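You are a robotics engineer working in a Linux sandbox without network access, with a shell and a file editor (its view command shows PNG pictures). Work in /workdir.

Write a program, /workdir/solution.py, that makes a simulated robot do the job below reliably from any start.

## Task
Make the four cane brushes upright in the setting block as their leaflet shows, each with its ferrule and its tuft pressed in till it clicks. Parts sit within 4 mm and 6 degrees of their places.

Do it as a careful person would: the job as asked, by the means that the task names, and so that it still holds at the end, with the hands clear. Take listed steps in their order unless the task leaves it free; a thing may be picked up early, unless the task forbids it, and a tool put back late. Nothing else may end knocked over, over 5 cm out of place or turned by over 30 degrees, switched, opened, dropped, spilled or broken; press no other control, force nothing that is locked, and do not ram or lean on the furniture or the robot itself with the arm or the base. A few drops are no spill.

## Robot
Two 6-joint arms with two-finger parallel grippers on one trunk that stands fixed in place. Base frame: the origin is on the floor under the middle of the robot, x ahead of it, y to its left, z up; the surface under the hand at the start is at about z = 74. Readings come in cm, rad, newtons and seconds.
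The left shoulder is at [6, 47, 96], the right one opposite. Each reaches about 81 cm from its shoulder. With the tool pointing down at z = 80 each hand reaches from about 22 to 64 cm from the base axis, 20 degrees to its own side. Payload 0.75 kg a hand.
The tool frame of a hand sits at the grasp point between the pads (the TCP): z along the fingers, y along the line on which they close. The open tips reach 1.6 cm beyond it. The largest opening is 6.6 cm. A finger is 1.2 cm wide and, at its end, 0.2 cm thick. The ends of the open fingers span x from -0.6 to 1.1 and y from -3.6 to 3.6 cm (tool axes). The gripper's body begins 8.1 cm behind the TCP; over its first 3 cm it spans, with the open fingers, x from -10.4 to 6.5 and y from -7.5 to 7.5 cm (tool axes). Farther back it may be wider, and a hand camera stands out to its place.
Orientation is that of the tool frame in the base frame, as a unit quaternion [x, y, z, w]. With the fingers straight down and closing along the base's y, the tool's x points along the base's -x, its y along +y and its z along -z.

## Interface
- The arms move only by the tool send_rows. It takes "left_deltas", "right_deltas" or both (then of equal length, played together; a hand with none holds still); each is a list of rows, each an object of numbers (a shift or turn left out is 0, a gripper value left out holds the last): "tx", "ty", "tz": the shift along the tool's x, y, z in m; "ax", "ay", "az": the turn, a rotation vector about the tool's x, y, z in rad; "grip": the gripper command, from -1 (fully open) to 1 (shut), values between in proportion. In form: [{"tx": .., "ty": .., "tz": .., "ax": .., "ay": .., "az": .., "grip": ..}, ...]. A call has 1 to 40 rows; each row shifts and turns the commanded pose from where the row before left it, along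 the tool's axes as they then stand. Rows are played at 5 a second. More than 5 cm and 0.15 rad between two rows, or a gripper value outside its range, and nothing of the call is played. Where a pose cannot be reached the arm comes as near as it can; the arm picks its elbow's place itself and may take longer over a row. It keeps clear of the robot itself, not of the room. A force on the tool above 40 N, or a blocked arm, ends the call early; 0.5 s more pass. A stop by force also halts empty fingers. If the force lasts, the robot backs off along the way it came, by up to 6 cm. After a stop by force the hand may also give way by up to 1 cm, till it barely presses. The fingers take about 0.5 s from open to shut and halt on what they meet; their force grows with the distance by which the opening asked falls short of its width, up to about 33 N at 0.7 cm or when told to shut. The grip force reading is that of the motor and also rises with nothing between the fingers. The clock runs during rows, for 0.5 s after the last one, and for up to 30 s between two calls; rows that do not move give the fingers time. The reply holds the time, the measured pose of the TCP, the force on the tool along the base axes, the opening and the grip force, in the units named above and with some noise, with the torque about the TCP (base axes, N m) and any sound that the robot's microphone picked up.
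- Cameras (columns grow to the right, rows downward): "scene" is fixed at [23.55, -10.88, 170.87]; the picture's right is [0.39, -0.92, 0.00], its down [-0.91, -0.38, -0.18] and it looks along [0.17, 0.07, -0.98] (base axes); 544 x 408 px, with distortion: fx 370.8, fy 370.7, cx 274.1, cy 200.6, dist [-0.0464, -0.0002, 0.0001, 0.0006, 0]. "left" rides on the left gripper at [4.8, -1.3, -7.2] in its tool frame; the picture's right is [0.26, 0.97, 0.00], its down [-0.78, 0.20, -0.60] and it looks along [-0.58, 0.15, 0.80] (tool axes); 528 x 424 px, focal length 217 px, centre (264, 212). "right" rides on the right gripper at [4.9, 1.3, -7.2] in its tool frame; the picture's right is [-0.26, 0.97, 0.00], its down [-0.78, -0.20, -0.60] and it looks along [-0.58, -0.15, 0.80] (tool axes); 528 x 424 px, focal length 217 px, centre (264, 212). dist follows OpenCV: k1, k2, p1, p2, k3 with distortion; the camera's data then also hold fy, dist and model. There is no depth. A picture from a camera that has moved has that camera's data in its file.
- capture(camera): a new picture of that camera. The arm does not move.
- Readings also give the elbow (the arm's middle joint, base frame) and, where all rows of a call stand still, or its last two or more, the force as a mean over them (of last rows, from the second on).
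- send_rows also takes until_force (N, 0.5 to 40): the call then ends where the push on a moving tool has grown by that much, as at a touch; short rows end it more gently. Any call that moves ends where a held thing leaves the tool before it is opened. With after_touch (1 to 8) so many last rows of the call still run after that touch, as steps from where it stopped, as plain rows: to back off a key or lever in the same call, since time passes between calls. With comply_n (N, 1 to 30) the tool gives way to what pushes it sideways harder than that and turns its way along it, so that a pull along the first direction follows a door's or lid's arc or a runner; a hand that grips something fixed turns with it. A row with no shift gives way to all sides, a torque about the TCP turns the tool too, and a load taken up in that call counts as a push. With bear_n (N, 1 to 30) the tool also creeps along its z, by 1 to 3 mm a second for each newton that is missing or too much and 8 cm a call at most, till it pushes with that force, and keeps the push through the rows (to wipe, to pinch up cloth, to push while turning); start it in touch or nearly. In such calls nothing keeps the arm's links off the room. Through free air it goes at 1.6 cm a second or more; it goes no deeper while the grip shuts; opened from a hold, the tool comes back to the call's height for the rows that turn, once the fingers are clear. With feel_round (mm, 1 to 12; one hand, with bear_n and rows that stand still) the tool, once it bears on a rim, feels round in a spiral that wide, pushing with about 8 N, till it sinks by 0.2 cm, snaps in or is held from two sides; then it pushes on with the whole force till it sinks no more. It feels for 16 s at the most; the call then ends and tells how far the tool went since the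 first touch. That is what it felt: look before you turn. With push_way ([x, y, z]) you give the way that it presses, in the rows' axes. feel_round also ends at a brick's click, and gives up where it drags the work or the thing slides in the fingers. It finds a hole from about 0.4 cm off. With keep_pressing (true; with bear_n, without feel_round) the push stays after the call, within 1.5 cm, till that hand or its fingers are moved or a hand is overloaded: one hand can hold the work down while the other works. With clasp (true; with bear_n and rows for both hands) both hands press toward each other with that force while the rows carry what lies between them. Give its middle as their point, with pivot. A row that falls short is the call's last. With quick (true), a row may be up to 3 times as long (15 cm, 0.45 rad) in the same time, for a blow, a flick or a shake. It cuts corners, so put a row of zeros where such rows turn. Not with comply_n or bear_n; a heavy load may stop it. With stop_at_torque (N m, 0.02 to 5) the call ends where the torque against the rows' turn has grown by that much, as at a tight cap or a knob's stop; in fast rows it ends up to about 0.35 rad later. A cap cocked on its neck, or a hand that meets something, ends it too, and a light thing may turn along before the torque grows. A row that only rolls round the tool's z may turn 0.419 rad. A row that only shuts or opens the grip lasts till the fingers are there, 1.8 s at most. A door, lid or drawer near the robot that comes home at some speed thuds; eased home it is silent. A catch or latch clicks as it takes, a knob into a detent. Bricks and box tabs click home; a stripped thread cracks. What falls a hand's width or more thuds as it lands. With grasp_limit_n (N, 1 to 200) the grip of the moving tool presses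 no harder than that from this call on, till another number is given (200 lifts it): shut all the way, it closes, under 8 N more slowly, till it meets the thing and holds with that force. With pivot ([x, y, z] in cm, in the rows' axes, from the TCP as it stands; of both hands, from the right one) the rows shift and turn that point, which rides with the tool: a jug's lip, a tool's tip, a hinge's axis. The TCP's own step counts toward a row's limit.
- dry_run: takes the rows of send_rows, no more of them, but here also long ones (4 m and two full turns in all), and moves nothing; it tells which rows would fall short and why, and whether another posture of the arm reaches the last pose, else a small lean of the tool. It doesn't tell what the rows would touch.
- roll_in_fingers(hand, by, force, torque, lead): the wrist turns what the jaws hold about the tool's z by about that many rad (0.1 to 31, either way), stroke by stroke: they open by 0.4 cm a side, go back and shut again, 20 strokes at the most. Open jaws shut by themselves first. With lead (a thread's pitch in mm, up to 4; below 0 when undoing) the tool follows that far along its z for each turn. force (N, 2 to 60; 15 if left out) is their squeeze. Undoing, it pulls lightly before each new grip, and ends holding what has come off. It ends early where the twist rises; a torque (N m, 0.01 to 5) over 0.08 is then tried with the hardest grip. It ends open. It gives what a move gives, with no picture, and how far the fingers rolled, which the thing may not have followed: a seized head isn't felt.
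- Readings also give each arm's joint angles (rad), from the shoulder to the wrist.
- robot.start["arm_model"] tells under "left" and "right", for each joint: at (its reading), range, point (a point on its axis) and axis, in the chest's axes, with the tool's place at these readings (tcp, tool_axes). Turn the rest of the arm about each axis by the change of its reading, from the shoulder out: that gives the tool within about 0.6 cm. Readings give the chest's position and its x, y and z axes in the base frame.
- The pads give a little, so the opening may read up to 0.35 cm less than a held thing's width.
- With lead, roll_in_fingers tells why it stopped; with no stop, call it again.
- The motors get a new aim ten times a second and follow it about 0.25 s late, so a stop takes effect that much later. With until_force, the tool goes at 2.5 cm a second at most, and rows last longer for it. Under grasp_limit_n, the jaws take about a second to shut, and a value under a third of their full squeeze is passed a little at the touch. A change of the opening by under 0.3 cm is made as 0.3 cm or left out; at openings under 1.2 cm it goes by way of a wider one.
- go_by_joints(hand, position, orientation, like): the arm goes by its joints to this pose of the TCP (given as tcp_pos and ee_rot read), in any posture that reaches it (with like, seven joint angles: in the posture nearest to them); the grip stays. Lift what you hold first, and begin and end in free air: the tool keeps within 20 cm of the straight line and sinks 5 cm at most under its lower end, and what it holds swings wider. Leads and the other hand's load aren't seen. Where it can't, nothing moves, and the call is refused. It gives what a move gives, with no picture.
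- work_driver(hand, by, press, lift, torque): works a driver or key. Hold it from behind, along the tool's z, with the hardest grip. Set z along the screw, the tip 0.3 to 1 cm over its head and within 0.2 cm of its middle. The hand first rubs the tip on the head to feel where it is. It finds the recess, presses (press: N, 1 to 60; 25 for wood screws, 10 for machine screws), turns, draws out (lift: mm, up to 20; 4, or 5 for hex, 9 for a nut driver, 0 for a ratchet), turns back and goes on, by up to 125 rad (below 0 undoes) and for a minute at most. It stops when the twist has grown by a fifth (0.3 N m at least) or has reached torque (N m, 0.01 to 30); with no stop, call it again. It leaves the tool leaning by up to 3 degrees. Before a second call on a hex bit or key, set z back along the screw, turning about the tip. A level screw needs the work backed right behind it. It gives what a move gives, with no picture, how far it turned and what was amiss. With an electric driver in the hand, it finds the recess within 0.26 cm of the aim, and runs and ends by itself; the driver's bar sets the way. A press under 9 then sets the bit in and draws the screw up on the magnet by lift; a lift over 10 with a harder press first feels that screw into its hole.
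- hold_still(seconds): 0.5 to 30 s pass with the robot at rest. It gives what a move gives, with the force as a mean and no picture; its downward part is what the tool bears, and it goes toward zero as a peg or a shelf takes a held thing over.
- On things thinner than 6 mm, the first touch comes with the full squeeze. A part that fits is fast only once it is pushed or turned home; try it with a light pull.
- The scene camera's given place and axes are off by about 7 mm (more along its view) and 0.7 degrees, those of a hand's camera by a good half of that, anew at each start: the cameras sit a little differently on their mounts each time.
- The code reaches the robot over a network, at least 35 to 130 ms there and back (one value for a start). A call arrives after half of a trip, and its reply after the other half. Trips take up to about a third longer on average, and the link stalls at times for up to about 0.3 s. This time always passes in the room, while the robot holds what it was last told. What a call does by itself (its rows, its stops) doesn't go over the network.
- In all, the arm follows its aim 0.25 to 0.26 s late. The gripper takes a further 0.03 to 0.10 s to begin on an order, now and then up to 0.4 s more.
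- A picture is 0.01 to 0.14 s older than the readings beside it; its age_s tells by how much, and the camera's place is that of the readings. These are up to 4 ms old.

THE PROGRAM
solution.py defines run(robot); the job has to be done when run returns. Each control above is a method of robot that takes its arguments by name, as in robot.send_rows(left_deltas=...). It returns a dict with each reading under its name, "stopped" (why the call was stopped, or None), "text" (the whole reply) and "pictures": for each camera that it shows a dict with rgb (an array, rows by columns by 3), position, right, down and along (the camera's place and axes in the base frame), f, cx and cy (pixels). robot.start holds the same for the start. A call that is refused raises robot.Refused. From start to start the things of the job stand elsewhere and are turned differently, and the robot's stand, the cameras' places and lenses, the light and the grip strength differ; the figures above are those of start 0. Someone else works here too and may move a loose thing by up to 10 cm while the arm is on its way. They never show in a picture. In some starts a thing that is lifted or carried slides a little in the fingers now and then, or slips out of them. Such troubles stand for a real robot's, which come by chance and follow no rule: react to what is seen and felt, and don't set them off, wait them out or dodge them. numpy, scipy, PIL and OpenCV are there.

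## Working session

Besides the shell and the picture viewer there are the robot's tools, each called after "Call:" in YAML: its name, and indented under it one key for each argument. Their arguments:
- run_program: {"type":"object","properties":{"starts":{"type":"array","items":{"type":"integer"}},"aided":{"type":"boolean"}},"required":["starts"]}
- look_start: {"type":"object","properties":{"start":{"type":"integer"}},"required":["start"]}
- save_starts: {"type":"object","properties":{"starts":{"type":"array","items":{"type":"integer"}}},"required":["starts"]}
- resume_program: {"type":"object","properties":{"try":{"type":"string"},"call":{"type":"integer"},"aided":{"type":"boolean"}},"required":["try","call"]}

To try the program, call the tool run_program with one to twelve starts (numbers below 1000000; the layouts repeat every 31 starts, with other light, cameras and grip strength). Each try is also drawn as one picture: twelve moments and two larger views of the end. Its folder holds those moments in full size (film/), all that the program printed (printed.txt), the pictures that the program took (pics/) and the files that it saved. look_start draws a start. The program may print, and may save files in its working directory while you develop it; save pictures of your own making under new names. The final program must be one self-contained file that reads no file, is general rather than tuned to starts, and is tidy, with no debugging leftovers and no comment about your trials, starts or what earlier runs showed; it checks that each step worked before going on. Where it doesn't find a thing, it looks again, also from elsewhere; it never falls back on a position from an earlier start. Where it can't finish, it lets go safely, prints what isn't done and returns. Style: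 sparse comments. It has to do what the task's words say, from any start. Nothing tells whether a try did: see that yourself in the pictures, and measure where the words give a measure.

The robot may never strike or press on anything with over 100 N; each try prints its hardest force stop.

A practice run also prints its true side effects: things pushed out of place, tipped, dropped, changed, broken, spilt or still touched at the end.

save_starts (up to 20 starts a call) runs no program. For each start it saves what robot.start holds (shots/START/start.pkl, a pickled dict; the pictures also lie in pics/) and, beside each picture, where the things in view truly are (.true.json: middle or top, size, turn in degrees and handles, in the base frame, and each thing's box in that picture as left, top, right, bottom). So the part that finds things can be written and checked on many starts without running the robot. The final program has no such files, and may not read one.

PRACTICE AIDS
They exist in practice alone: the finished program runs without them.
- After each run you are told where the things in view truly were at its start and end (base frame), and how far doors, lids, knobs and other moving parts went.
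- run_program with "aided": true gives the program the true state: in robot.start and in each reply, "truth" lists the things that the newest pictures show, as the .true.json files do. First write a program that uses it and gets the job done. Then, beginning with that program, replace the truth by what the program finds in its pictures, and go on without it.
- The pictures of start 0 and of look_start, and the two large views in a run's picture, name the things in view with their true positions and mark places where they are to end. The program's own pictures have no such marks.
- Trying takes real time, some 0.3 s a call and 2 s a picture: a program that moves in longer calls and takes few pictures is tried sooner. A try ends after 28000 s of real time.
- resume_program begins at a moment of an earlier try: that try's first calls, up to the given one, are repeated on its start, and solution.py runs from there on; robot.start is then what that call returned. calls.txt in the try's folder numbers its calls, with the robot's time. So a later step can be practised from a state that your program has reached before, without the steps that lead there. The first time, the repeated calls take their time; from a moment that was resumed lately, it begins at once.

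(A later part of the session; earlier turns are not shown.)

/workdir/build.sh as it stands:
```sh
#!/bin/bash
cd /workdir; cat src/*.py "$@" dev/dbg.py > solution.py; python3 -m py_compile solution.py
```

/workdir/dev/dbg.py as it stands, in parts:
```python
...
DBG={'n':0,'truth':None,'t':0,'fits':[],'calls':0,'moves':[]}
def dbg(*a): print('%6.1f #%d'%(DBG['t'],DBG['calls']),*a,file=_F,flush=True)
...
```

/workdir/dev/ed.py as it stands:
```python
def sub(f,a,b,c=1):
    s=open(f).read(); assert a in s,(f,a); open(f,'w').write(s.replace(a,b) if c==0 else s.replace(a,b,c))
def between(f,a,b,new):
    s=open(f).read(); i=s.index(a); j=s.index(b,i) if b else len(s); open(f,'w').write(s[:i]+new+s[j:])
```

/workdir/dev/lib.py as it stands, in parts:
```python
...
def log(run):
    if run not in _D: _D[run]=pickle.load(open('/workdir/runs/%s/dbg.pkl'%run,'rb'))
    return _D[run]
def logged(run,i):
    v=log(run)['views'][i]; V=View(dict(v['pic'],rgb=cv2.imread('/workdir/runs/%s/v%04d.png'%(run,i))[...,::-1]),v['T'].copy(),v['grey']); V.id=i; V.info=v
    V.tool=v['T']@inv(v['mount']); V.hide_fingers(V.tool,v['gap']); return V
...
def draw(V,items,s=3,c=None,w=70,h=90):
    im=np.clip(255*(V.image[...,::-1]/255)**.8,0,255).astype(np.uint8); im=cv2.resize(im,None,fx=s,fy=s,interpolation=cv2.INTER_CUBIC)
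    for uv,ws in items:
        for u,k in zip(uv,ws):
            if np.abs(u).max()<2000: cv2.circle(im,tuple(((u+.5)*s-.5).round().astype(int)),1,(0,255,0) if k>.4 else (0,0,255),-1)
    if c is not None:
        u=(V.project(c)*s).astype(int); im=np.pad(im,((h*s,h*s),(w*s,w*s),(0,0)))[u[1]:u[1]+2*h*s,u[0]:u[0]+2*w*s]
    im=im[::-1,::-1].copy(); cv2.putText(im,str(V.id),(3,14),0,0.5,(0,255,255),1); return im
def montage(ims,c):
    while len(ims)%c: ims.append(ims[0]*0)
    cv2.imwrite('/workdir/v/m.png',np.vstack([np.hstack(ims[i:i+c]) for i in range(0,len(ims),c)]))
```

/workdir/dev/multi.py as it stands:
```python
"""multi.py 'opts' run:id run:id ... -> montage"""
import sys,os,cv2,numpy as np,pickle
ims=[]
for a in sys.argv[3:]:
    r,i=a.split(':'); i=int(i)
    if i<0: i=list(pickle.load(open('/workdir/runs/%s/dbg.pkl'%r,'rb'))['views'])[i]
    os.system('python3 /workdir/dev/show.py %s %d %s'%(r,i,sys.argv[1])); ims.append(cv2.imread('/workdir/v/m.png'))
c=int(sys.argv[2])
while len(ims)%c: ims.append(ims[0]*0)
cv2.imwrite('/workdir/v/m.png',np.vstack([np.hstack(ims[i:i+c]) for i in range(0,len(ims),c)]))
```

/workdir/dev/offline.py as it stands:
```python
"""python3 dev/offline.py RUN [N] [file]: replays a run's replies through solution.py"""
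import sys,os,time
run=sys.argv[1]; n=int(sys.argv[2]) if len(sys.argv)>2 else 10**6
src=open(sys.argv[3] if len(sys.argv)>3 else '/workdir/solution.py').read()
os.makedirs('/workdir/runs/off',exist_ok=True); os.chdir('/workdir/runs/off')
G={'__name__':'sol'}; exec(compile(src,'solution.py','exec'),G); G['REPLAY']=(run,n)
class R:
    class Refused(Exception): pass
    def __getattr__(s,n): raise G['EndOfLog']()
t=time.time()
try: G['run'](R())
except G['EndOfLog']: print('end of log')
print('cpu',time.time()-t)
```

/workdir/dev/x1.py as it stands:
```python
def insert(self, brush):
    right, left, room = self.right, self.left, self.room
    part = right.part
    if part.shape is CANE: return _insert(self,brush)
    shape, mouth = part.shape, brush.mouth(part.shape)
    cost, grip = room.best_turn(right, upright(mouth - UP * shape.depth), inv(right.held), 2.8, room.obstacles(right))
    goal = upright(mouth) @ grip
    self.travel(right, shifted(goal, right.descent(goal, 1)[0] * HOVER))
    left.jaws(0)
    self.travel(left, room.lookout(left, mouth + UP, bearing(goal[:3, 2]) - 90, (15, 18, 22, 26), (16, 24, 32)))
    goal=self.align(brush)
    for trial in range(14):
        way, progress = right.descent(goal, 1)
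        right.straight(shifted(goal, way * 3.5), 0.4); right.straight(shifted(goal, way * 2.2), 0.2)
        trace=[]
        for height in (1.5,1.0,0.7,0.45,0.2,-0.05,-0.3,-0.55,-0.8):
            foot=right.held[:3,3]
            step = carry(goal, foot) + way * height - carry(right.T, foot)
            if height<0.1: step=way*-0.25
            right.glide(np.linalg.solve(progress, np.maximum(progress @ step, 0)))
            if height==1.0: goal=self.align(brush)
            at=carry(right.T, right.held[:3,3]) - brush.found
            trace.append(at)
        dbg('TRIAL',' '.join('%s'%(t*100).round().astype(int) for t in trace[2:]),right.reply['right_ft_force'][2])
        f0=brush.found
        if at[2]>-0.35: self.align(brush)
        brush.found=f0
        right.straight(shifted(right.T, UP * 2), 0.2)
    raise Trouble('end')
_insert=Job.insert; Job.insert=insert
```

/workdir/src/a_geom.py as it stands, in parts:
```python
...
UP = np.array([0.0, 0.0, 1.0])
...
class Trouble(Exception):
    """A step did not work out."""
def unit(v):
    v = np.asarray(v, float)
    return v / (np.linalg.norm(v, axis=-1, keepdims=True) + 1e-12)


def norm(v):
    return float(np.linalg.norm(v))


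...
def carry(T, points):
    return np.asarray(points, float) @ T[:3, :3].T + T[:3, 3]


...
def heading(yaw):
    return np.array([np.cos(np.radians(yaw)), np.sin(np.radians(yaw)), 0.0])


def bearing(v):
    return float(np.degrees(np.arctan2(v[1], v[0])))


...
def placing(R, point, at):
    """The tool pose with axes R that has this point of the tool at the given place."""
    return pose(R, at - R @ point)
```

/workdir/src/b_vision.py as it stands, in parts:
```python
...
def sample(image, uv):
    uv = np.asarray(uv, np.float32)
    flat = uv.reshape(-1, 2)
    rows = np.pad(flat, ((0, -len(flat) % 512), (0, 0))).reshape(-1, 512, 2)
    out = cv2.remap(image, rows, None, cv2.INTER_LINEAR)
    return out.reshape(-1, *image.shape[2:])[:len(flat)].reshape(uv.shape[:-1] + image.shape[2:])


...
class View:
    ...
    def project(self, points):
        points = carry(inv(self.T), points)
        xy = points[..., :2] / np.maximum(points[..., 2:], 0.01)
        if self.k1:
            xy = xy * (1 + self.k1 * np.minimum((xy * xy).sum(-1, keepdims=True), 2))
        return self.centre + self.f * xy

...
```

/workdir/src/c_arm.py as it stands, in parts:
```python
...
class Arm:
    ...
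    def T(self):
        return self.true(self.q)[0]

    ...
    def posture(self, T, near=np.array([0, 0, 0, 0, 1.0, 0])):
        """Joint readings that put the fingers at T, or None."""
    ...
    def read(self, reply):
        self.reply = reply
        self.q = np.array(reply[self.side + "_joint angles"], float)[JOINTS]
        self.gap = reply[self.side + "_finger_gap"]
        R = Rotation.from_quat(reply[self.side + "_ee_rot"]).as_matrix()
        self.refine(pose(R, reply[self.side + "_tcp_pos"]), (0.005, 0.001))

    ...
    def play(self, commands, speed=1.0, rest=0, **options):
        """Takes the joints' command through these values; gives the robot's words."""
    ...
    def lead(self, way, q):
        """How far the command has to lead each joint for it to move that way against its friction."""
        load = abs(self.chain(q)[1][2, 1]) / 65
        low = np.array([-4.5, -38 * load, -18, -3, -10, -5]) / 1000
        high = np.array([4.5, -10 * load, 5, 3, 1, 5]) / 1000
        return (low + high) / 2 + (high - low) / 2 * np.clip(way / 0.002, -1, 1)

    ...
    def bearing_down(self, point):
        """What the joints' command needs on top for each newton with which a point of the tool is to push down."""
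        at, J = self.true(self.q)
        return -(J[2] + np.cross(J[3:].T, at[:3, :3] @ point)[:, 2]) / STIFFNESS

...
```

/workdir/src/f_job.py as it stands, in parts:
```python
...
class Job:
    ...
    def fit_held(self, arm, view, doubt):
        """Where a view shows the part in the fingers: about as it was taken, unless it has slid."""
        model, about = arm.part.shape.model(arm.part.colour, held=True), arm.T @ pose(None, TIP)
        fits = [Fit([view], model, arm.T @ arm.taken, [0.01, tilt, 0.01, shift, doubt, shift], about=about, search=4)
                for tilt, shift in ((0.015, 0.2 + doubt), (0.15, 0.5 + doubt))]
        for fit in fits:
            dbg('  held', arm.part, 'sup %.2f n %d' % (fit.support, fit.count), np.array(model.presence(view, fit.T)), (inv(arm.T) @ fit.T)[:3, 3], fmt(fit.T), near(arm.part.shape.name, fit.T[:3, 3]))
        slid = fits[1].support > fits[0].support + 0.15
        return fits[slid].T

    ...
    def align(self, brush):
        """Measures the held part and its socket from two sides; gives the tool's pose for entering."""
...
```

Call:
run_program:
  starts: [1,4]
  aided: true

```text
start 1: the program ran to its end; ended at 71 s after 46 calls; force stops 0; side effects: cane flax is still touched; picture: runs/022_start1/film.png
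truly, at the start (base frame, cm): red-bound cane middle [54.2, 15.3, 75.5], turned 168.0 degrees; copper ferrule middle [53.2, -8.9, 74.9], turned -62.0 degrees; blue-bound cane middle [45.3, 17.4, 75.5], turned 168.0 degrees; copper ferrule middle [44.2, -1.6, 74.9], turned -86.0 degrees; black-bound cane middle [58.7, 14.3, 75.5], turned 168.0 degrees; copper ferrule middle [43.7, -6.0, 74.9], turned -92.0 degrees; white-bound cane middle [49.7, 16.4, 75.5], turned 168.0 degrees; copper ferrule middle [53.5, -18.0, 74.9], turned -64.0 degrees; flax tuft middle [47.5, -28.2, 79.0], turned -80.0 degrees; iris leaf tuft middle [37.2, -30.1, 79.0], turned -80.0 degrees; pine needle tuft middle [52.6, -27.3, 79.0], turned -80.0 degrees; coconut fibre tuft middle [42.4, -29.1, 79.0], turned -80.0 degrees; tuft holder middle [44.9, -28.7, 75.1], turned -80.0 degrees; black thumb nut middle [45.2, -46.1, 74.8], turned -90.0 degrees; cane rest middle [51.8, 15.9, 74.6], turned -103.0 degrees; black thumb nut middle [50.8, -46.1, 74.8], turned -90.0 degrees
truly, at the end (base frame, cm): red-bound cane middle [54.2, 15.3, 80.0], turned 169.0 degrees; copper ferrule middle [53.2, -8.9, 74.9], turned -62.0 degrees; blue-bound cane middle [45.1, 17.4, 75.6], turned 168.0 degrees; copper ferrule middle [44.2, -1.6, 74.9], turned -86.0 degrees; black-bound cane middle [58.6, 14.4, 75.5], turned 168.0 degrees; copper ferrule middle [43.7, -6.0, 74.9], turned -92.0 degrees; white-bound cane middle [49.6, 16.4, 75.6], turned 168.0 degrees; copper ferrule middle [53.5, -18.0, 74.9], turned -64.0 degrees; flax tuft middle [47.5, -28.2, 79.0], turned -80.0 degrees; iris leaf tuft middle [37.2, -30.1, 79.0], turned -80.0 degrees; pine needle tuft middle [52.6, -27.3, 79.0], turned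 -80.0 degrees; coconut fibre tuft middle [42.4, -29.1, 79.0], turned -80.0 degrees; cane rest middle [51.6, 16.0, 74.6], turned -103.0 degrees; tuft holder middle [44.9, -28.7, 75.1], turned -80.0 degrees; black thumb nut middle [45.2, -46.1, 74.8], turned -90.0 degrees; black thumb nut middle [50.8, -46.1, 74.8], turned -90.0 degrees
CRASH TypeError('list indices must be integers or slices, not numpy.bool')

start 4: the program ran to its end; ended at 67 s after 44 calls; force stops 0; side effects: cane flax is still touched; picture: runs/022_start4/film.png
truly, at the start (base frame, cm): red-bound cane middle [53.6, 15.1, 75.5], turned 176.0 degrees; copper ferrule middle [43.3, -4.4, 74.9], turned -77.0 degrees; blue-bound cane middle [44.4, 15.8, 75.5], turned 176.0 degrees; copper ferrule middle [51.9, -11.6, 74.9], turned -111.0 degrees; black-bound cane middle [58.2, 14.7, 75.5], turned 176.0 degrees; copper ferrule middle [48.4, -7.5, 74.9], turned -87.0 degrees; white-bound cane middle [49.0, 15.4, 75.5], turned 176.0 degrees; copper ferrule middle [42.4, -11.8, 74.9], turned -110.0 degrees; flax tuft middle [51.4, -26.5, 79.0], turned -107.0 degrees; iris leaf tuft middle [41.4, -23.5, 79.0], turned -107.0 degrees; pine needle tuft middle [56.4, -28.0, 79.0], turned -107.0 degrees; coconut fibre tuft middle [46.4, -25.0, 79.0], turned -107.0 degrees; tuft holder middle [48.9, -25.7, 75.1], turned -107.0 degrees; black thumb nut middle [45.2, -46.1, 74.8], turned -90.0 degrees; black thumb nut middle [50.8, -46.1, 74.8], turned -90.0 degrees; cane rest middle [51.1, 15.3, 74.6], turned -95.0 degrees
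truly, at the end (base frame, cm): red-bound cane middle [53.3, 15.1, 79.5], turned 176.0 degrees; copper ferrule middle [43.3, -4.4, 74.9], turned -77.0 degrees; blue-bound cane middle [44.4, 15.8, 75.6], turned 176.0 degrees; copper ferrule middle [51.9, -11.6, 74.9], turned -111.0 degrees; black-bound cane middle [58.1, 14.7, 75.6], turned 176.0 degrees; copper ferrule middle [48.4, -7.5, 74.9], turned -87.0 degrees; white-bound cane middle [48.9, 15.4, 75.6], turned 176.0 degrees; copper ferrule middle [42.4, -11.8, 74.9], turned -110.0 degrees; flax tuft middle [51.4, -26.5, 79.0], turned -107.0 degrees; iris leaf tuft middle [41.4, -23.5, 79.0], turned -107.0 degrees; pine needle tuft middle [56.4, -28.0, 79.0], turned -107.0 degrees; coconut fibre tuft middle [46.4, -25.0, 79.0], turned -107.0 degrees; cane rest middle [51.0, 15.3, 74.6], turned -95.0 degrees; tuft holder middle [48.9, -25.7, 75.1], turned -107.0 degrees; cane brush leaflet middle [77.7, -3.8, 87.3], turned -86.0 degrees; black thumb nut middle [45.2, -46.1, 74.8], turned -90.0 degrees
CRASH TypeError('list indices must be integers or slices, not numpy.bool')
```

```bash
cd /workdir && for s in 1 4; do sed -n '/===== ferr/,$p' runs/022_start$s/dbg.txt | grep "TRIAL\|found\|TEXT\|Trouble" | cut -c1-200; done
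```

```text
(no output)
```

```bash
cd /workdir && sed -i 's/return fits\[slid\].T/return fits[1 if slid else 0].T/' src/f_job.py && ./build.sh dev/aided.py dev/x1.py && python3 dev/offline.py 022_start1 && tail -3 runs/off/dbg.txt
```

```text
end of log
cpu 9.883558750152588
  68.4 #44 gap 1.74 3.8612076703259386
  71.2 #46   held red cane sup 0.75 n 62 [0.68 0.94] [ 4.06 -0.08  0.78] [55.16 21.14 80.22]/[-10.  -79.9  -1.5] <[54.2, 15.3, 80.0] 169 90>
  71.2 #46   held red cane sup 0.75 n 61 [0.67 0.94] [ 4.06 -0.08  0.78] [55.16 21.14 80.23]/[-10.  -79.9  -1.5] <[54.2, 15.3, 80.0] 169 90>
```

Call:
run_program:
  starts: [1,4]
  aided: true

```text
start 1: the program ran to its end; ended at 408 s after 352 calls; force stops 0; side effects: ferrule is still touched; picture: runs/023_start1/film.png
truly, at the start (base frame, cm): red-bound cane middle [54.2, 15.3, 75.5], turned 168.0 degrees; copper ferrule middle [53.2, -8.9, 74.9], turned -62.0 degrees; blue-bound cane middle [45.3, 17.4, 75.5], turned 168.0 degrees; copper ferrule middle [44.2, -1.6, 74.9], turned -86.0 degrees; black-bound cane middle [58.7, 14.3, 75.5], turned 168.0 degrees; copper ferrule middle [43.7, -6.0, 74.9], turned -92.0 degrees; white-bound cane middle [49.7, 16.4, 75.5], turned 168.0 degrees; copper ferrule middle [53.5, -18.0, 74.9], turned -64.0 degrees; flax tuft middle [47.5, -28.2, 79.0], turned -80.0 degrees; iris leaf tuft middle [37.2, -30.1, 79.0], turned -80.0 degrees; pine needle tuft middle [52.6, -27.3, 79.0], turned -80.0 degrees; coconut fibre tuft middle [42.4, -29.1, 79.0], turned -80.0 degrees; tuft holder middle [44.9, -28.7, 75.1], turned -80.0 degrees; black thumb nut middle [45.2, -46.1, 74.8], turned -90.0 degrees; cane rest middle [51.8, 15.9, 74.6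], turned -103.0 degrees; black thumb nut middle [50.8, -46.1, 74.8], turned -90.0 degrees
truly, at the end (base frame, cm): red-bound cane middle [60.7, 1.0, 79.7], turned -146.0 degrees; copper ferrule middle [53.2, -8.9, 74.9], turned -62.0 degrees; blue-bound cane middle [45.2, 17.4, 75.6], turned 168.0 degrees; black-bound cane middle [58.6, 14.4, 75.6], turned 168.0 degrees; copper ferrule middle [60.4, 1.1, 87.7], turned -43.0 degrees; white-bound cane middle [49.7, 16.4, 75.6], turned 168.0 degrees; copper ferrule middle [53.5, -18.0, 74.9], turned -64.0 degrees; flax tuft middle [47.5, -28.2, 79.0], turned -80.0 degrees; iris leaf tuft middle [37.2, -30.1, 79.0], turned -80.0 degrees; pine needle tuft middle [52.6, -27.3, 79.0], turned -80.0 degrees; coconut fibre tuft middle [42.4, -29.1, 79.0], turned -80.0 degrees; cane rest middle [51.7, 15.9, 74.6], turned -103.0 degrees; cane brush leaflet middle [81.2, -12.7, 87.3], turned -99.0 degrees; tuft holder middle [44.9, -28.7, 75.1], turned -80.0 degrees
CRASH Trouble('end')

start 4: the program ran to its end; ended at 168 s after 117 calls; force stops 0; side effects: cane flax is still touched; picture: runs/023_start4/film.png
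truly, at the start (base frame, cm): red-bound cane middle [53.6, 15.1, 75.5], turned 176.0 degrees; copper ferrule middle [43.3, -4.4, 74.9], turned -77.0 degrees; blue-bound cane middle [44.4, 15.8, 75.5], turned 176.0 degrees; copper ferrule middle [51.9, -11.6, 74.9], turned -111.0 degrees; black-bound cane middle [58.2, 14.7, 75.5], turned 176.0 degrees; copper ferrule middle [48.4, -7.5, 74.9], turned -87.0 degrees; white-bound cane middle [49.0, 15.4, 75.5], turned 176.0 degrees; copper ferrule middle [42.4, -11.8, 74.9], turned -110.0 degrees; flax tuft middle [51.4, -26.5, 79.0], turned -107.0 degrees; iris leaf tuft middle [41.4, -23.5, 79.0], turned -107.0 degrees; pine needle tuft middle [56.4, -28.0, 79.0], turned -107.0 degrees; coconut fibre tuft middle [46.4, -25.0, 79.0], turned -107.0 degrees; tuft holder middle [48.9, -25.7, 75.1], turned -107.0 degrees; black thumb nut middle [45.2, -46.1, 74.8], turned -90.0 degrees; black thumb nut middle [50.8, -46.1, 74.8], turned -90.0 degrees; cane rest middle [51.1, 15.3, 74.6], turned -95.0 degrees
truly, at the end (base frame, cm): red-bound cane middle [61.0, 1.1, 84.1], turned -156.0 degrees; copper ferrule middle [43.3, -4.4, 74.9], turned -77.0 degrees; blue-bound cane middle [44.3, 15.8, 75.6], turned 176.0 degrees; copper ferrule middle [51.9, -11.6, 74.9], turned -111.0 degrees; black-bound cane middle [58.0, 14.8, 75.6], turned 176.0 degrees; copper ferrule middle [48.4, -7.5, 74.9], turned -87.0 degrees; white-bound cane middle [48.9, 15.5, 75.6], turned 176.0 degrees; copper ferrule middle [42.4, -11.8, 74.9], turned -110.0 degrees; flax tuft middle [51.4, -26.5, 79.0], turned -107.0 degrees; iris leaf tuft middle [41.4, -23.5, 79.0], turned -107.0 degrees; pine needle tuft middle [56.4, -28.0, 79.0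], turned -107.0 degrees; coconut fibre tuft middle [46.4, -25.0, 79.0], turned -107.0 degrees; cane rest middle [51.0, 15.3, 74.6], turned -94.0 degrees; cane brush leaflet middle [77.7, -3.8, 87.3], turned -86.0 degrees; tuft holder middle [48.9, -25.7, 75.1], turned -107.0 degrees
CRASH Trouble('the right hand does not get to its place')
```

```bash
cd /workdir && for s in 1 4; do sed -n '/===== ferr/,$p' runs/023_start$s/dbg.txt | grep "TRIAL\|found\|TEXT\|Trouble" | cut -c8-200 | sed 's/  */ /g'; done
```

```text
#128 found [61.06 2.18 84.66] offset [ 1.05 -0.54 4.63]
#134 found [61.03 2.15 84.82] offset [ 0.15 -0.3 0.72]
#141 TRIAL [ 7 -13 21] [ 7 -13 13] [-5 2 9] [-7 8 10] [-1 13 9] [-2 17 10] [ 2 21 7] 5.3
#143 found [60.99 2.43 84.65] offset [-0. -0.16 0.18]
#150 found [61.01 2.17 84.82] offset [ 0.35 -0.42 0.96]
#157 TRIAL [16 -5 58] [ 6 -10 19] [ 1 2 19] [-3 3 5] [-5 4 6] [-4 9 5] [-4 12 5] 5.9
#159 found [61.02 2.28 84.67] offset [-0.07 -0.07 0.17]
#166 found [61. 2.15 84.65] offset [-0.1 -0.18 0.2 ]
#173 TRIAL [-3 -4 26] [ 2 -1 26] [ 8 5 23] [13 12 25] [17 18 24] [19 23 23] [24 29 23] 6.3
#175 found [61.28 2.52 84.82] offset [-0.07 -0.16 -0.01]
#182 found [61. 2.11 84.81] offset [ 0.1 -0.14 0.58]
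#189 TRIAL [ 1 0 35] [-1 0 31] [ 4 1 10] [8 7 8] [5 9 9] [ 8 14 8] [ 6 17 9] 6.8
#191 found [60.99 2.24 84.83] offset [ 0.02 -0.03 0.01]
#198 found [61.06 2.16 84.68] offset [-0.03 -0.34 0.4 ]
#205 TRIAL [ 1 -5 27] [ 2 0 24] [ 3 7 23] [ 0 10 20] [ 3 15 18] [ 2 18 20] [ 5 22 21] 6.6
#207 found [61.1 2.33 84.81] offset [-0.02 -0.05 0.03]
#214 found [61.03 2.1 84.86] offset [ 0.1 -0.12 0.48]
#221 TRIAL [15 -1 46] [ 3 -7 6] [ 3 -4 6] [5 2 2] [4 6 2] [2 8 2] [ 4 15 2] 5.8
#223 found [61.02 2.38 84.61] offset [-0.01 -0.16 0.2 ]
#230 found [61.06 2.16 84.83] offset [ 0.11 -0.3 0.72]
#237 TRIAL [-13 -4 10] [-17 4 8] [-11 8 7] [-5 14 6] [ 2 21 9] [ 7 27 6] [16 29 8] 7.5
#239 found [61.26 2.47 84.81] offset [-0.11 -0.09 0.02]
#246 found [60.98 2.08 84.84] offset [ 0.04 -0.16 0.37]
#253 TRIAL [10 -5 46] [ 9 -4 44] [-4 8 29] [-1 14 18] [-2 12 7] [ 0 17 7] [ 5 25 6] 5.3
#255 found [61.07 2.23 84.84] offset [-0.08 0.01 0. ]
#262 found [60.97 2.09 84.85] offset [-0.02 -0.17 0.35]
#269 TRIAL [ 4 -7 29] [ 2 -8 11] [ 4 -3 8] [4 6 3] [1 4 4] [ 2 10 4] [ 4 17 4] 4.8
#271 found [61. 2.33 84.64] offset [-0.05 -0.14 0.2 ]
#278 found [61.02 2.16 84.82] offset [ 0.11 -0.27 0.86]
#285 TRIAL [ 0 1 43] [-6 -1 9] [-10 5 9] [-11 12 8] [-4 15 8] [ 0 19 7] [13 23 7] 6.0
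#287 found [61.17 2.34 84.54] offset [-0.12 -0.04 0.28]
#294 found [60.97 2.1 84.54] offset [-0. -0.25 0.37]
#301 TRIAL [ 9 -6 37] [10 -5 37] [ 9 5 36] [13 12 36] [14 20 35] [15 25 35] [14 30 33] 7.2
#303 found [61.09 2.58 84.65] offset [-0. -0.23 0.18]
#310 found [60.99 2.07 84.87] offset [ 0.02 -0.16 0.33]
#317 TRIAL [-3 -6 7] [-2 -4 7] [-2 -3 5] [1 2 5] [4 8 3] [ 7 12 5] [10 18 4] 6.5
#319 found [61.15 2.29 84.82] offset [-0.07 -0.13 0.01]
#326 found [61.07 2.13 84.82] offset [ 0.04 -0.26 0.82]
#333 TRIAL [ 0 -7 27] [ 0 -5 13] [-1 -4 10] [4 6 7] [4 9 7] [ 4 15 7] [ 6 20 8] 7.2
#335 found [61.07 2.33 84.65] offset [-0. -0.12 0.2 ]
#342 found [61.04 2.15 84.84] offset [ 0.06 -0.28 0.77]
#349 TRIAL [ 1 -9 40] [-2 -7 10] [ 0 -4 9] [0 2 7] [0 6 9] [ 4 13 7] [ 9 23 6] 7.6
#351 found [61.08 2.45 84.82] offset [-0.05 -0.15 -0. ]
se Trouble('end')
th>.Trouble: end
```

```bash
cd /workdir && cp dev/x1.py dev/x3.py && python3 - <<'E'
exec(open('/workdir/dev/ed.py').read())
f='/workdir/dev/x3.py'
sub(f,"        brush.found=f0\n","        brush.found=f0\n        if DBG['calls']>=191: experiment(self,brush); raise Trouble('end')\n")
open(f,'a').write('''
REPLAY=('023_start1',191)
def push(arm,point,R,targets,force,way0=None):
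    cs=[]; last=arm.q
    for p in targets:
        q=arm.posture(placing(R,point,p),last); down=arm.posture(placing(R,point,p-UP*.03),q)-q
        cs.append(q+arm.lead(q-last+down if len(targets)>1 else down*10,q)+force*arm.bearing_down(point)); last=q
    return arm.play(cs,1,rest=1)
def experiment(self,brush):
    right=self.right; foot=right.held[:3,3]; R=right.T[:3,:3]; f0=brush.found.copy()
    def rep(tag): dbg('EXP',tag,carry(right.T,foot)-f0,right.reply['right_ft_force'],right.reply['right_gripper_force'],right.gap)
    p=carry(right.T,foot)
    for F in (4,8,12,15,4):
        push(right,foot,R,[p],F); rep('push %d'%F)
    self.align(brush)
    for r in (0.15,0.25,0.35,0.45,0.55):
        for half in (0,180):
            z=(carry(right.T,foot)-f0)[2]
            push(right,foot,R,[f0+UP*z+r*heading(half+a) for a in range(30,181,30)],4); rep('spiral %.2f'%r)
        self.align(brush)
        if (carry(right.T,foot)-f0)[2]<-.4: break
''')
E
./build.sh dev/aided.py dev/x3.py
```

```text
(no output)
```

Call:
resume_program:
  try: "023_start1"
  call: 191
  aided: true

```text
start 1: the program ran to its end; ended at 277 s after 11 calls; force stops 0; side effects: ferrule is still touched; picture: runs/024_start1/film.png
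truly, at the start (base frame, cm): red-bound cane middle [54.2, 15.3, 75.5], turned 168.0 degrees; copper ferrule middle [53.2, -8.9, 74.9], turned -62.0 degrees; blue-bound cane middle [45.3, 17.4, 75.5], turned 168.0 degrees; copper ferrule middle [44.2, -1.6, 74.9], turned -86.0 degrees; black-bound cane middle [58.7, 14.3, 75.5], turned 168.0 degrees; copper ferrule middle [43.7, -6.0, 74.9], turned -92.0 degrees; white-bound cane middle [49.7, 16.4, 75.5], turned 168.0 degrees; copper ferrule middle [53.5, -18.0, 74.9], turned -64.0 degrees; flax tuft middle [47.5, -28.2, 79.0], turned -80.0 degrees; iris leaf tuft middle [37.2, -30.1, 79.0], turned -80.0 degrees; pine needle tuft middle [52.6, -27.3, 79.0], turned -80.0 degrees; coconut fibre tuft middle [42.4, -29.1, 79.0], turned -80.0 degrees; tuft holder middle [44.9, -28.7, 75.1], turned -80.0 degrees; black thumb nut middle [45.2, -46.1, 74.8], turned -90.0 degrees; cane rest middle [51.8, 15.9, 74.6], turned -103.0 degrees; black thumb nut middle [50.8, -46.1, 74.8], turned -90.0 degrees
truly, at the end (base frame, cm): red-bound cane middle [60.7, 1.1, 79.7], turned -148.0 degrees; copper ferrule middle [53.2, -8.9, 74.9], turned -62.0 degrees; blue-bound cane middle [45.2, 17.4, 75.6], turned 168.0 degrees; black-bound cane middle [58.6, 14.4, 75.6], turned 168.0 degrees; copper ferrule middle [60.6, 0.9, 85.3], turned -40.0 degrees; white-bound cane middle [49.7, 16.4, 75.6], turned 168.0 degrees; copper ferrule middle [53.5, -18.0, 74.9], turned -64.0 degrees; flax tuft middle [47.5, -28.2, 79.0], turned -80.0 degrees; iris leaf tuft middle [37.2, -30.1, 79.0], turned -80.0 degrees; pine needle tuft middle [52.6, -27.3, 79.0], turned -80.0 degrees; coconut fibre tuft middle [42.4, -29.1, 79.0], turned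 -80.0 degrees; cane rest middle [51.7, 15.9, 74.6], turned -103.0 degrees; cane brush leaflet middle [81.2, -12.7, 87.3], turned -99.0 degrees; tuft holder middle [44.9, -28.7, 75.1], turned -80.0 degrees
CRASH Trouble('end')
```

```bash
cd /workdir && d=$(ls -d runs/0* | tail -1); echo $d; sed -n '/#191 /,$p' $d/dbg.txt | grep "EXP\|found\|TEXT\|Error" | cut -c8-200 | sed 's/  */ /g'; grep "cone\|found\|socket" runs/023_start4/dbg.txt | tail -22 | cut -c8-170 | sed 's/  */ /g'
```

```text
runs/024_start1
#191 found [60.99 2.24 84.83] offset [ 0.02 -0.03 0.01]
#192 EXP push 4 [0.06 0.17 0.07] [4.5, 2.0, 8.7] 31.5 1.74
#193 EXP push 8 [-0.05 0.15 0.07] [11.2, 6.5, 12.3] 31.9 1.74
#194 EXP push 12 [-0.16 0.02 -0.09] [12.1, 9.1, 17.1] 31.6 1.74
#195 EXP push 15 [-0.26 -0.17 -0.69] [2.1, 1.2, 19.2] 32.2 1.74
#196 EXP push 4 [-0.13 -0.15 -0.68] [-9.1, -6.3, 8.6] 32.1 1.74
#198 found [61.4 2.87 84.68] offset [-0.25 -0.4 -0.22]
#199 EXP spiral 0.15 [-0.03 -0.15 -0.69] [13.8, 9.5, 1.9] 31.6 1.74
#200 EXP spiral 0.15 [ 0.02 0.02 -0.68] [-13.0, -9.2, 9.3] 31.8 1.74
#202 found [61.47 2.89 84.7 ] offset [-0.22 -0.37 -0.23]
#93 cone 0.5 miss [0.05 0.09 0.28] rot [-0.3 0.3 -0. ] [ 7. -11. -5. -5. -4. 6.] 
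#94 cone 0 miss [0.27 0.14 0.35] rot [-0.1 -0.5 0.2] [ 7. -12. 1. 4. 2. 4.] 
#100 socket 0.91 [59.39 0.37 76.83] [59.25 -8.63 76.82]/[-0. -0.1 89.9] <[61.2, 0.9, 83.6] -156 1>
#100 socket 0.71 [59.32 0.28 76.76] [59.18 -8.72 76.76]/[ 0. 0. 89.9] <[61.2, 0.9, 83.6] -156 1>
#100 found [59.51 0.41 76.68] offset [ 0.36 -0.16 2.5 ]
#100 cone 2.2 miss [-0.12 -0.11 -0. ] rot [-0.2 0.5 0. ] [ 7. -8. -14. -1. 3. 3.] [ 0.22 -0.02 1. ]
#101 cone 1.2 miss [-0.03 -0.06 -0.23] rot [-0.5 0.7 -0.1] [ 7. -14. -5. -6. -5. 8.] 
#104 socket 0.82 [59.39 0.37 76.83] [59.25 -8.63 76.83]/[ 0. -0. 90.] <[61.1, 1.1, 82.3] -156 1>
#104 socket 0.70 [59.32 0.31 76.77] [59.18 -8.69 76.78]/[ 0.1 0. 89.9] <[61.1, 1.1, 82.3] -156 1>
#104 found [59.65 0.45 76.53] offset [0.21 0.01 1.26]
#104 cone 0.5 miss [0.1 0.02 0.46] rot [-0.2 0.3 0. ] [ 8. -10. -5. -9. -2. 12.] 
#105 cone 0 miss [0.39 0.14 0.55] rot [ 0.1 -0.7 0.2] [ 9. -9. 2. 3. 6. 8.] 
#111 socket 0.89 [59.38 0.38 76.83] [59.24 -8.62 76.82]/[ 0. -0. 90.] <[61.1, 1.0, 83.2] -156 1>
#111 socket 0.72 [59.32 0.31 76.78] [59.18 -8.69 76.78]/[ 0. 0. 90.] <[61.1, 1.0, 83.2] -156 1>
#111 found [59.58 0.44 76.56] offset [ 0.21 -0.05 2.2 ]
#111 cone 2.2 miss [-0.28 -0.01 -0.3 ] rot [-0.4 0.8 0. ] [ 3. -10. -9. 2. -7. -4.] [ 0.22 -0.02 1. ]
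#112 cone 1.2 miss [ 0.01 0.11 -0.09] rot [-0.3 0.6 0.3] [ 3. -13. -4. -2. -4. 3.] 
#115 socket 0.74 [59.39 0.37 76.83] [59.25 -8.63 76.83]/[ 0. -0. 90.] <[61.0, 1.1, 81.9] -156 1>
#115 socket 0.68 [59.33 0.32 76.77] [59.19 -8.68 76.78]/[ 0. 0. 90.] <[61.0, 1.1, 81.9] -156 1>
#115 found [59.59 0.43 76.61] offset [0.16 0.04 0.26]
#115 cone 0.5 miss [ 0.05 0.05 -0.54] rot [-0.1 -0.4 -0. ] [ 4. -11. -8. 6. 7. 2.] 
#116 cone 0 miss [ 0.27 0.06 -0.07] rot [ 0. -0.7 0. ] [ 5. -14. 7. -1. 1. 14.] 
```

```bash
cd /workdir && python3 dev/multi.py '-s 3.5 -k 200,210,330,370 -n' 4 023_start1:190 023_start1:191 024_start1:197 024_start1:198; grep "#198\|#191" runs/024_start1/dbg.txt | cut -c8-200 | sed 's/  */ /g'
```

```text
#191 held ferrule sup 0.80 n 32 [0.54 0.94] [ 1.5 -0.03 1.99] [61.01 2.21 84.83]/[-0. -0.1 89.9] <[60.6, 1.0, 85.7] -44 1>
#191 held ferrule sup 0.79 n 32 [0.54 0.94] [ 1.48 -0.03 1.98] [61.01 2.21 84.85]/[-0.8 -1.5 88.3] <[60.6, 1.0, 85.7] -44 1>
#191 held ferrule sup 0.72 n 24 [0.68 0.61] [ 1.76 -0.16 1.77] [60.98 1.86 84.74]/[-0.1 0.3 89.7] <[60.6, 1.0, 85.7] -44 1>
#191 held ferrule sup 0.74 n 25 [0.68 0.61] [ 1.76 -0.16 1.77] [60.98 1.86 84.74]/[ 0. 0.4 89.6] <[60.6, 1.0, 85.7] -44 1>
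#191 socket 0.70 [61.05 2.34 84.8 ] [61.08 2.28 74.6 ]/[-0.1 0.4 89.6] <[60.7, 1.0, 79.7] -149 1>
#191 socket 0.67 [61.29 1.74 84.8 ] [61.32 1.82 74.6 ]/[-0.2 -0.5 89.5] <[60.7, 1.0, 79.7] -149 1>
#191 found [60.99 2.24 84.83] offset [ 0.02 -0.03 0.01]
#198 held ferrule sup 0.31 n 14 [0.43 1. ] [ 1.06 -0.05 2.44] [61.13 2.44 84.16]/[ 0.3 0.8 89.2] <[60.5, 0.8, 85.3] -40 23>
#198 held ferrule sup 0.68 n 26 [0.6 0.94] [ 0.8 -0.06 2.3 ] [61.16 2.47 84.45]/[ -8.7 -17.3 70.5] <[60.5, 0.8, 85.3] -40 23>
#198 held ferrule sup 0.38 n 7 [0.67 0.17] [1.36 0.01 1.41] [60.62 1.56 84.52]/[ 0.3 0.6 89.3] <[60.5, 0.8, 85.3] -40 23>
#198 held ferrule sup 0.43 n 8 [0.55 0.28] [ 1.4 -0. 1.5] [60.65 1.6 84.44]/[-3.7 -7.3 81.8] <[60.5, 0.8, 85.3] -40 23>
#198 socket 0.72 [61. 2.27 84.8 ] [61.02 2.2 74.6 ]/[-0.1 0.4 89.6] <[60.7, 1.1, 79.7] -148 0>
#198 socket 0.44 [61.02 1.89 84.23] [61.09 1.99 74.03]/[-0.4 -0.6 89.3] <[60.7, 1.1, 79.7] -148 0>
#198 found [61.4 2.87 84.68] offset [-0.25 -0.4 -0.22]
```

View /workdir/v/m.png

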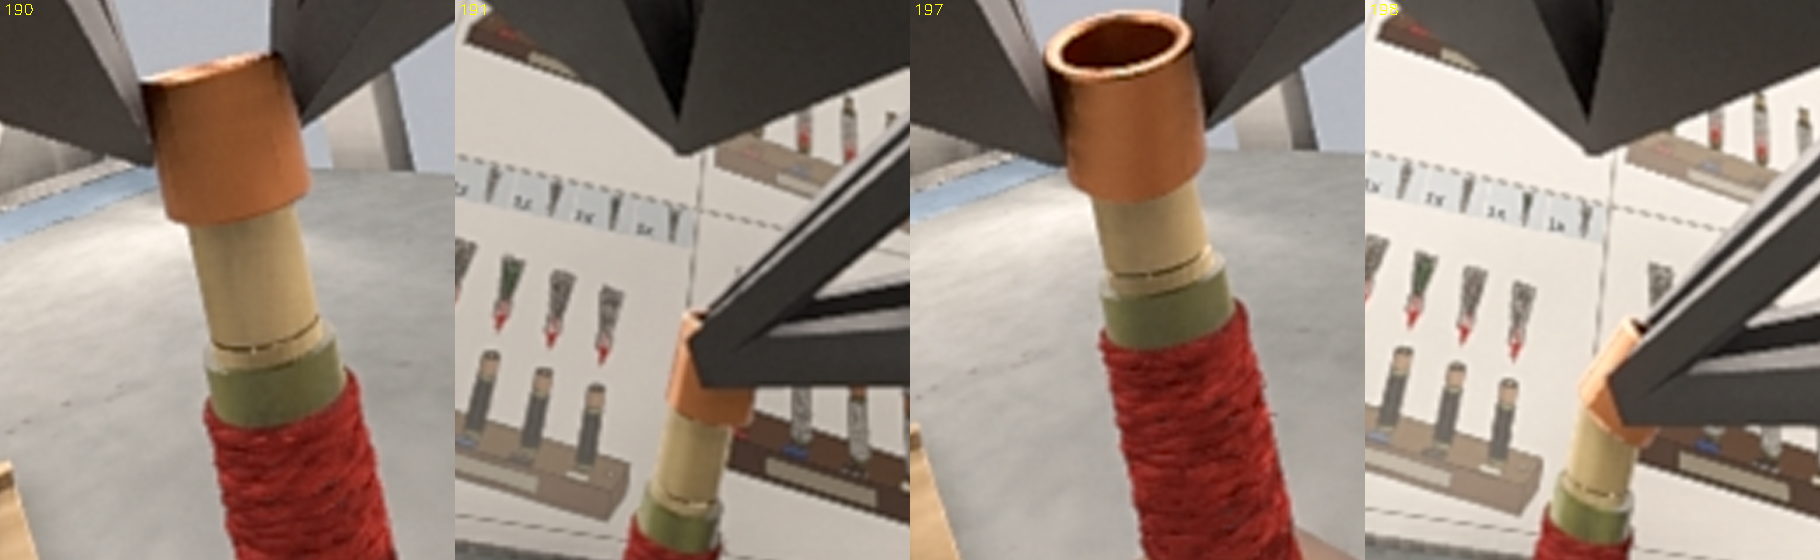

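```bash
cd /workdir && cat > /tmp/a.py <<'E'
exec(open('dev/lib.py').read())
run='023_start1'; D=log(run); ims=[]
for i in (128,134,143,150,159,182,191,214,223,255,310,319):
    V=logged(run,i); fs=[f for f in D['fits'] if f['id']==i and f['k'][0]=='Turned']; fs=[fs[0],fs[-1]]
    ims.append(draw(V,[(f['uv'],f['w']) for f in fs],5,carry(fs[1]['T'],UP*10.2),30,45))
montage(ims,6)
E
python3 /tmp/a.py
```

```text
(no output)
```

View /workdir/v/m.png

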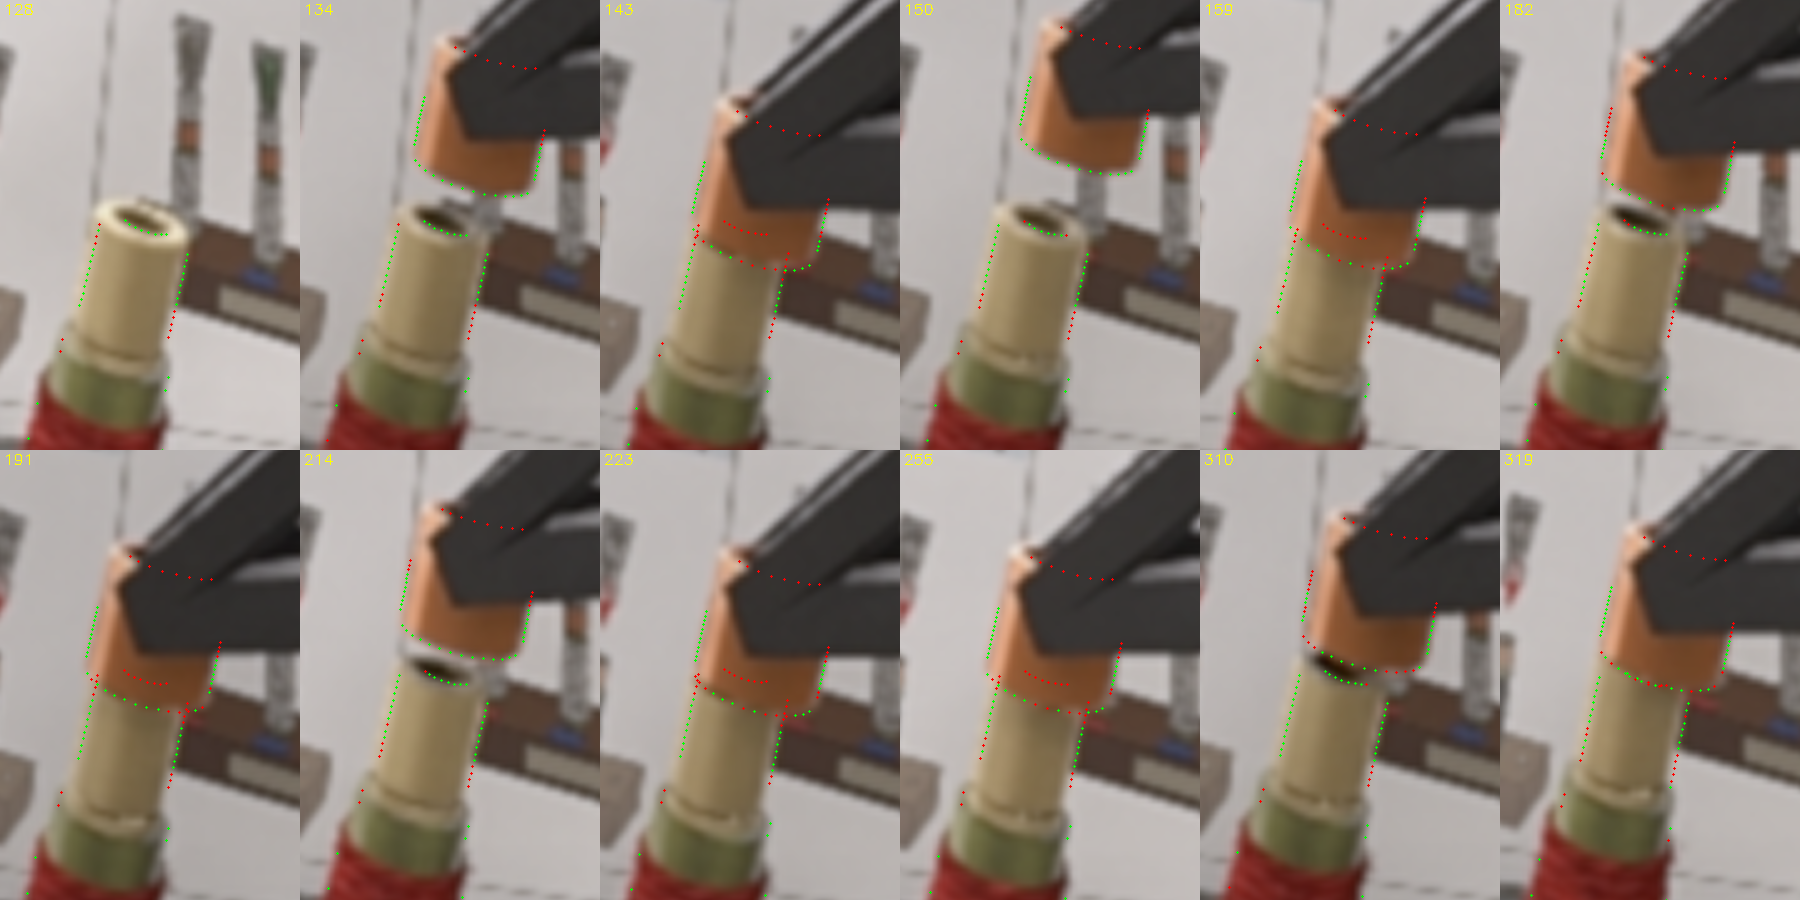

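```bash
cd /workdir && cat > /tmp/a.py <<'E'
exec(open('dev/lib.py').read())
run='023_start1'; D=log(run)
for i in (190,191):
    V=logged(run,i); fs=[f for f in D['fits'] if f['id']==i and f['k'][0]=='Turned']
    F=fs[0]['T'][:3,3]; M=carry(fs[-1]['T'],UP*10.2); eye=fs[0]['VT'][:3,3]
    print(eye,V.eye,F,M,bearing(F-eye),bearing(M-eye),norm(F-eye),V.project(F),V.project(M))
V=logged(run,191); raw=cv2.imread('runs/%s/v0191.png'%run)[...,::-1].astype(float)
T=fs[-1]['T']; f=unit(np.cross(UP,M-V.eye))
u=np.arange(-1.3,1.31,.1); print(u)
for s in (10.5,9.7,8.9):
    P=sample(raw.astype(np.float32),V.project(carry(T,UP*s)+u[:,None]*f)); print(s); print(P.T.round().astype(int))
cv2.imwrite('v/m.png',cv2.resize(raw[::-1,::-1,::-1][300:360,245:305],None,fx=14,fy=14,interpolation=cv2.INTER_NEAREST))
E
python3 /tmp/a.py
```

```text
[55.49 -5.88 87.17] [55.49 -5.88 87.17] [61.01  2.21 84.83] [61.05  2.34 84.8 ] 55.70473985791395 55.920121526423145 10.067615157159842 [259.03 155.44] [259.82 155.24]
[45.35  9.38 90.57] [45.35  9.38 90.57] [60.98  1.86 84.74] [61.29  1.74 84.8 ] -25.67603680436124 -25.60289182488657 18.29061625740082 [255.41  96.75] [255.19  99.15]
[-1.3 -1.2 -1.1 -1.  -0.9 -0.8 -0.7 -0.6 -0.5 -0.4 -0.3 -0.2 -0.1  0.   0.1  0.2  0.3  0.4  0.5  0.6  0.7  0.8  0.9  1.   1.1  1.2  1.3]
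10.5
[[173 174 179 152  87  81  83  81  76  71  65  57  49  44  41  51  88 114 123 144 197 203 186 187 186 185 184]
 [163 163 168 134  58  44  45  46  45  43  41  37  32  29  26  28  51  63  64  79 126 138 141 166 174 174 174]
 [151 151 156 121  41  23  24  25  26  27  27  25  22  20  18  17  31  35  31  42  85 101 117 151 162 162 162]]
9.7
[[ 62  62  64  69  84  84 101 134 108 105  97  92  93  99 111 111 111 124 135 152 172 186 183 181 180 182 182]
 [ 42  42  41  38  42  38  62 104  81  77  69  63  62  67  78  78  79  93 106 123 146 166 169 170 170 172 172]
 [ 31  31  31  30  36  31  47  81  55  49  42  35  33  38  47  47  46  58  70  87 113 143 155 158 159 160 160]]
8.9
[[179 166 178 167 172 177 164 124  99 103 104 108 110 114 122 134 144 149 150 161 180 186 177 176 176 177 178]
 [170 156 168 156 161 166 150 107  80  83  82  85  87  90  98 109 118 122 124 135 155 168 165 165 166 166 167]
 [159 145 157 146 151 155 134  82  50  50  48  50  51  53  58  67  75  78  80  92 120 144 150 153 154 155 156]][ WARN:0@0.356] global loadsave.cpp:1063 imwrite_ Unsupported depth image for selected encoder is fallbacked to CV_8U.
```

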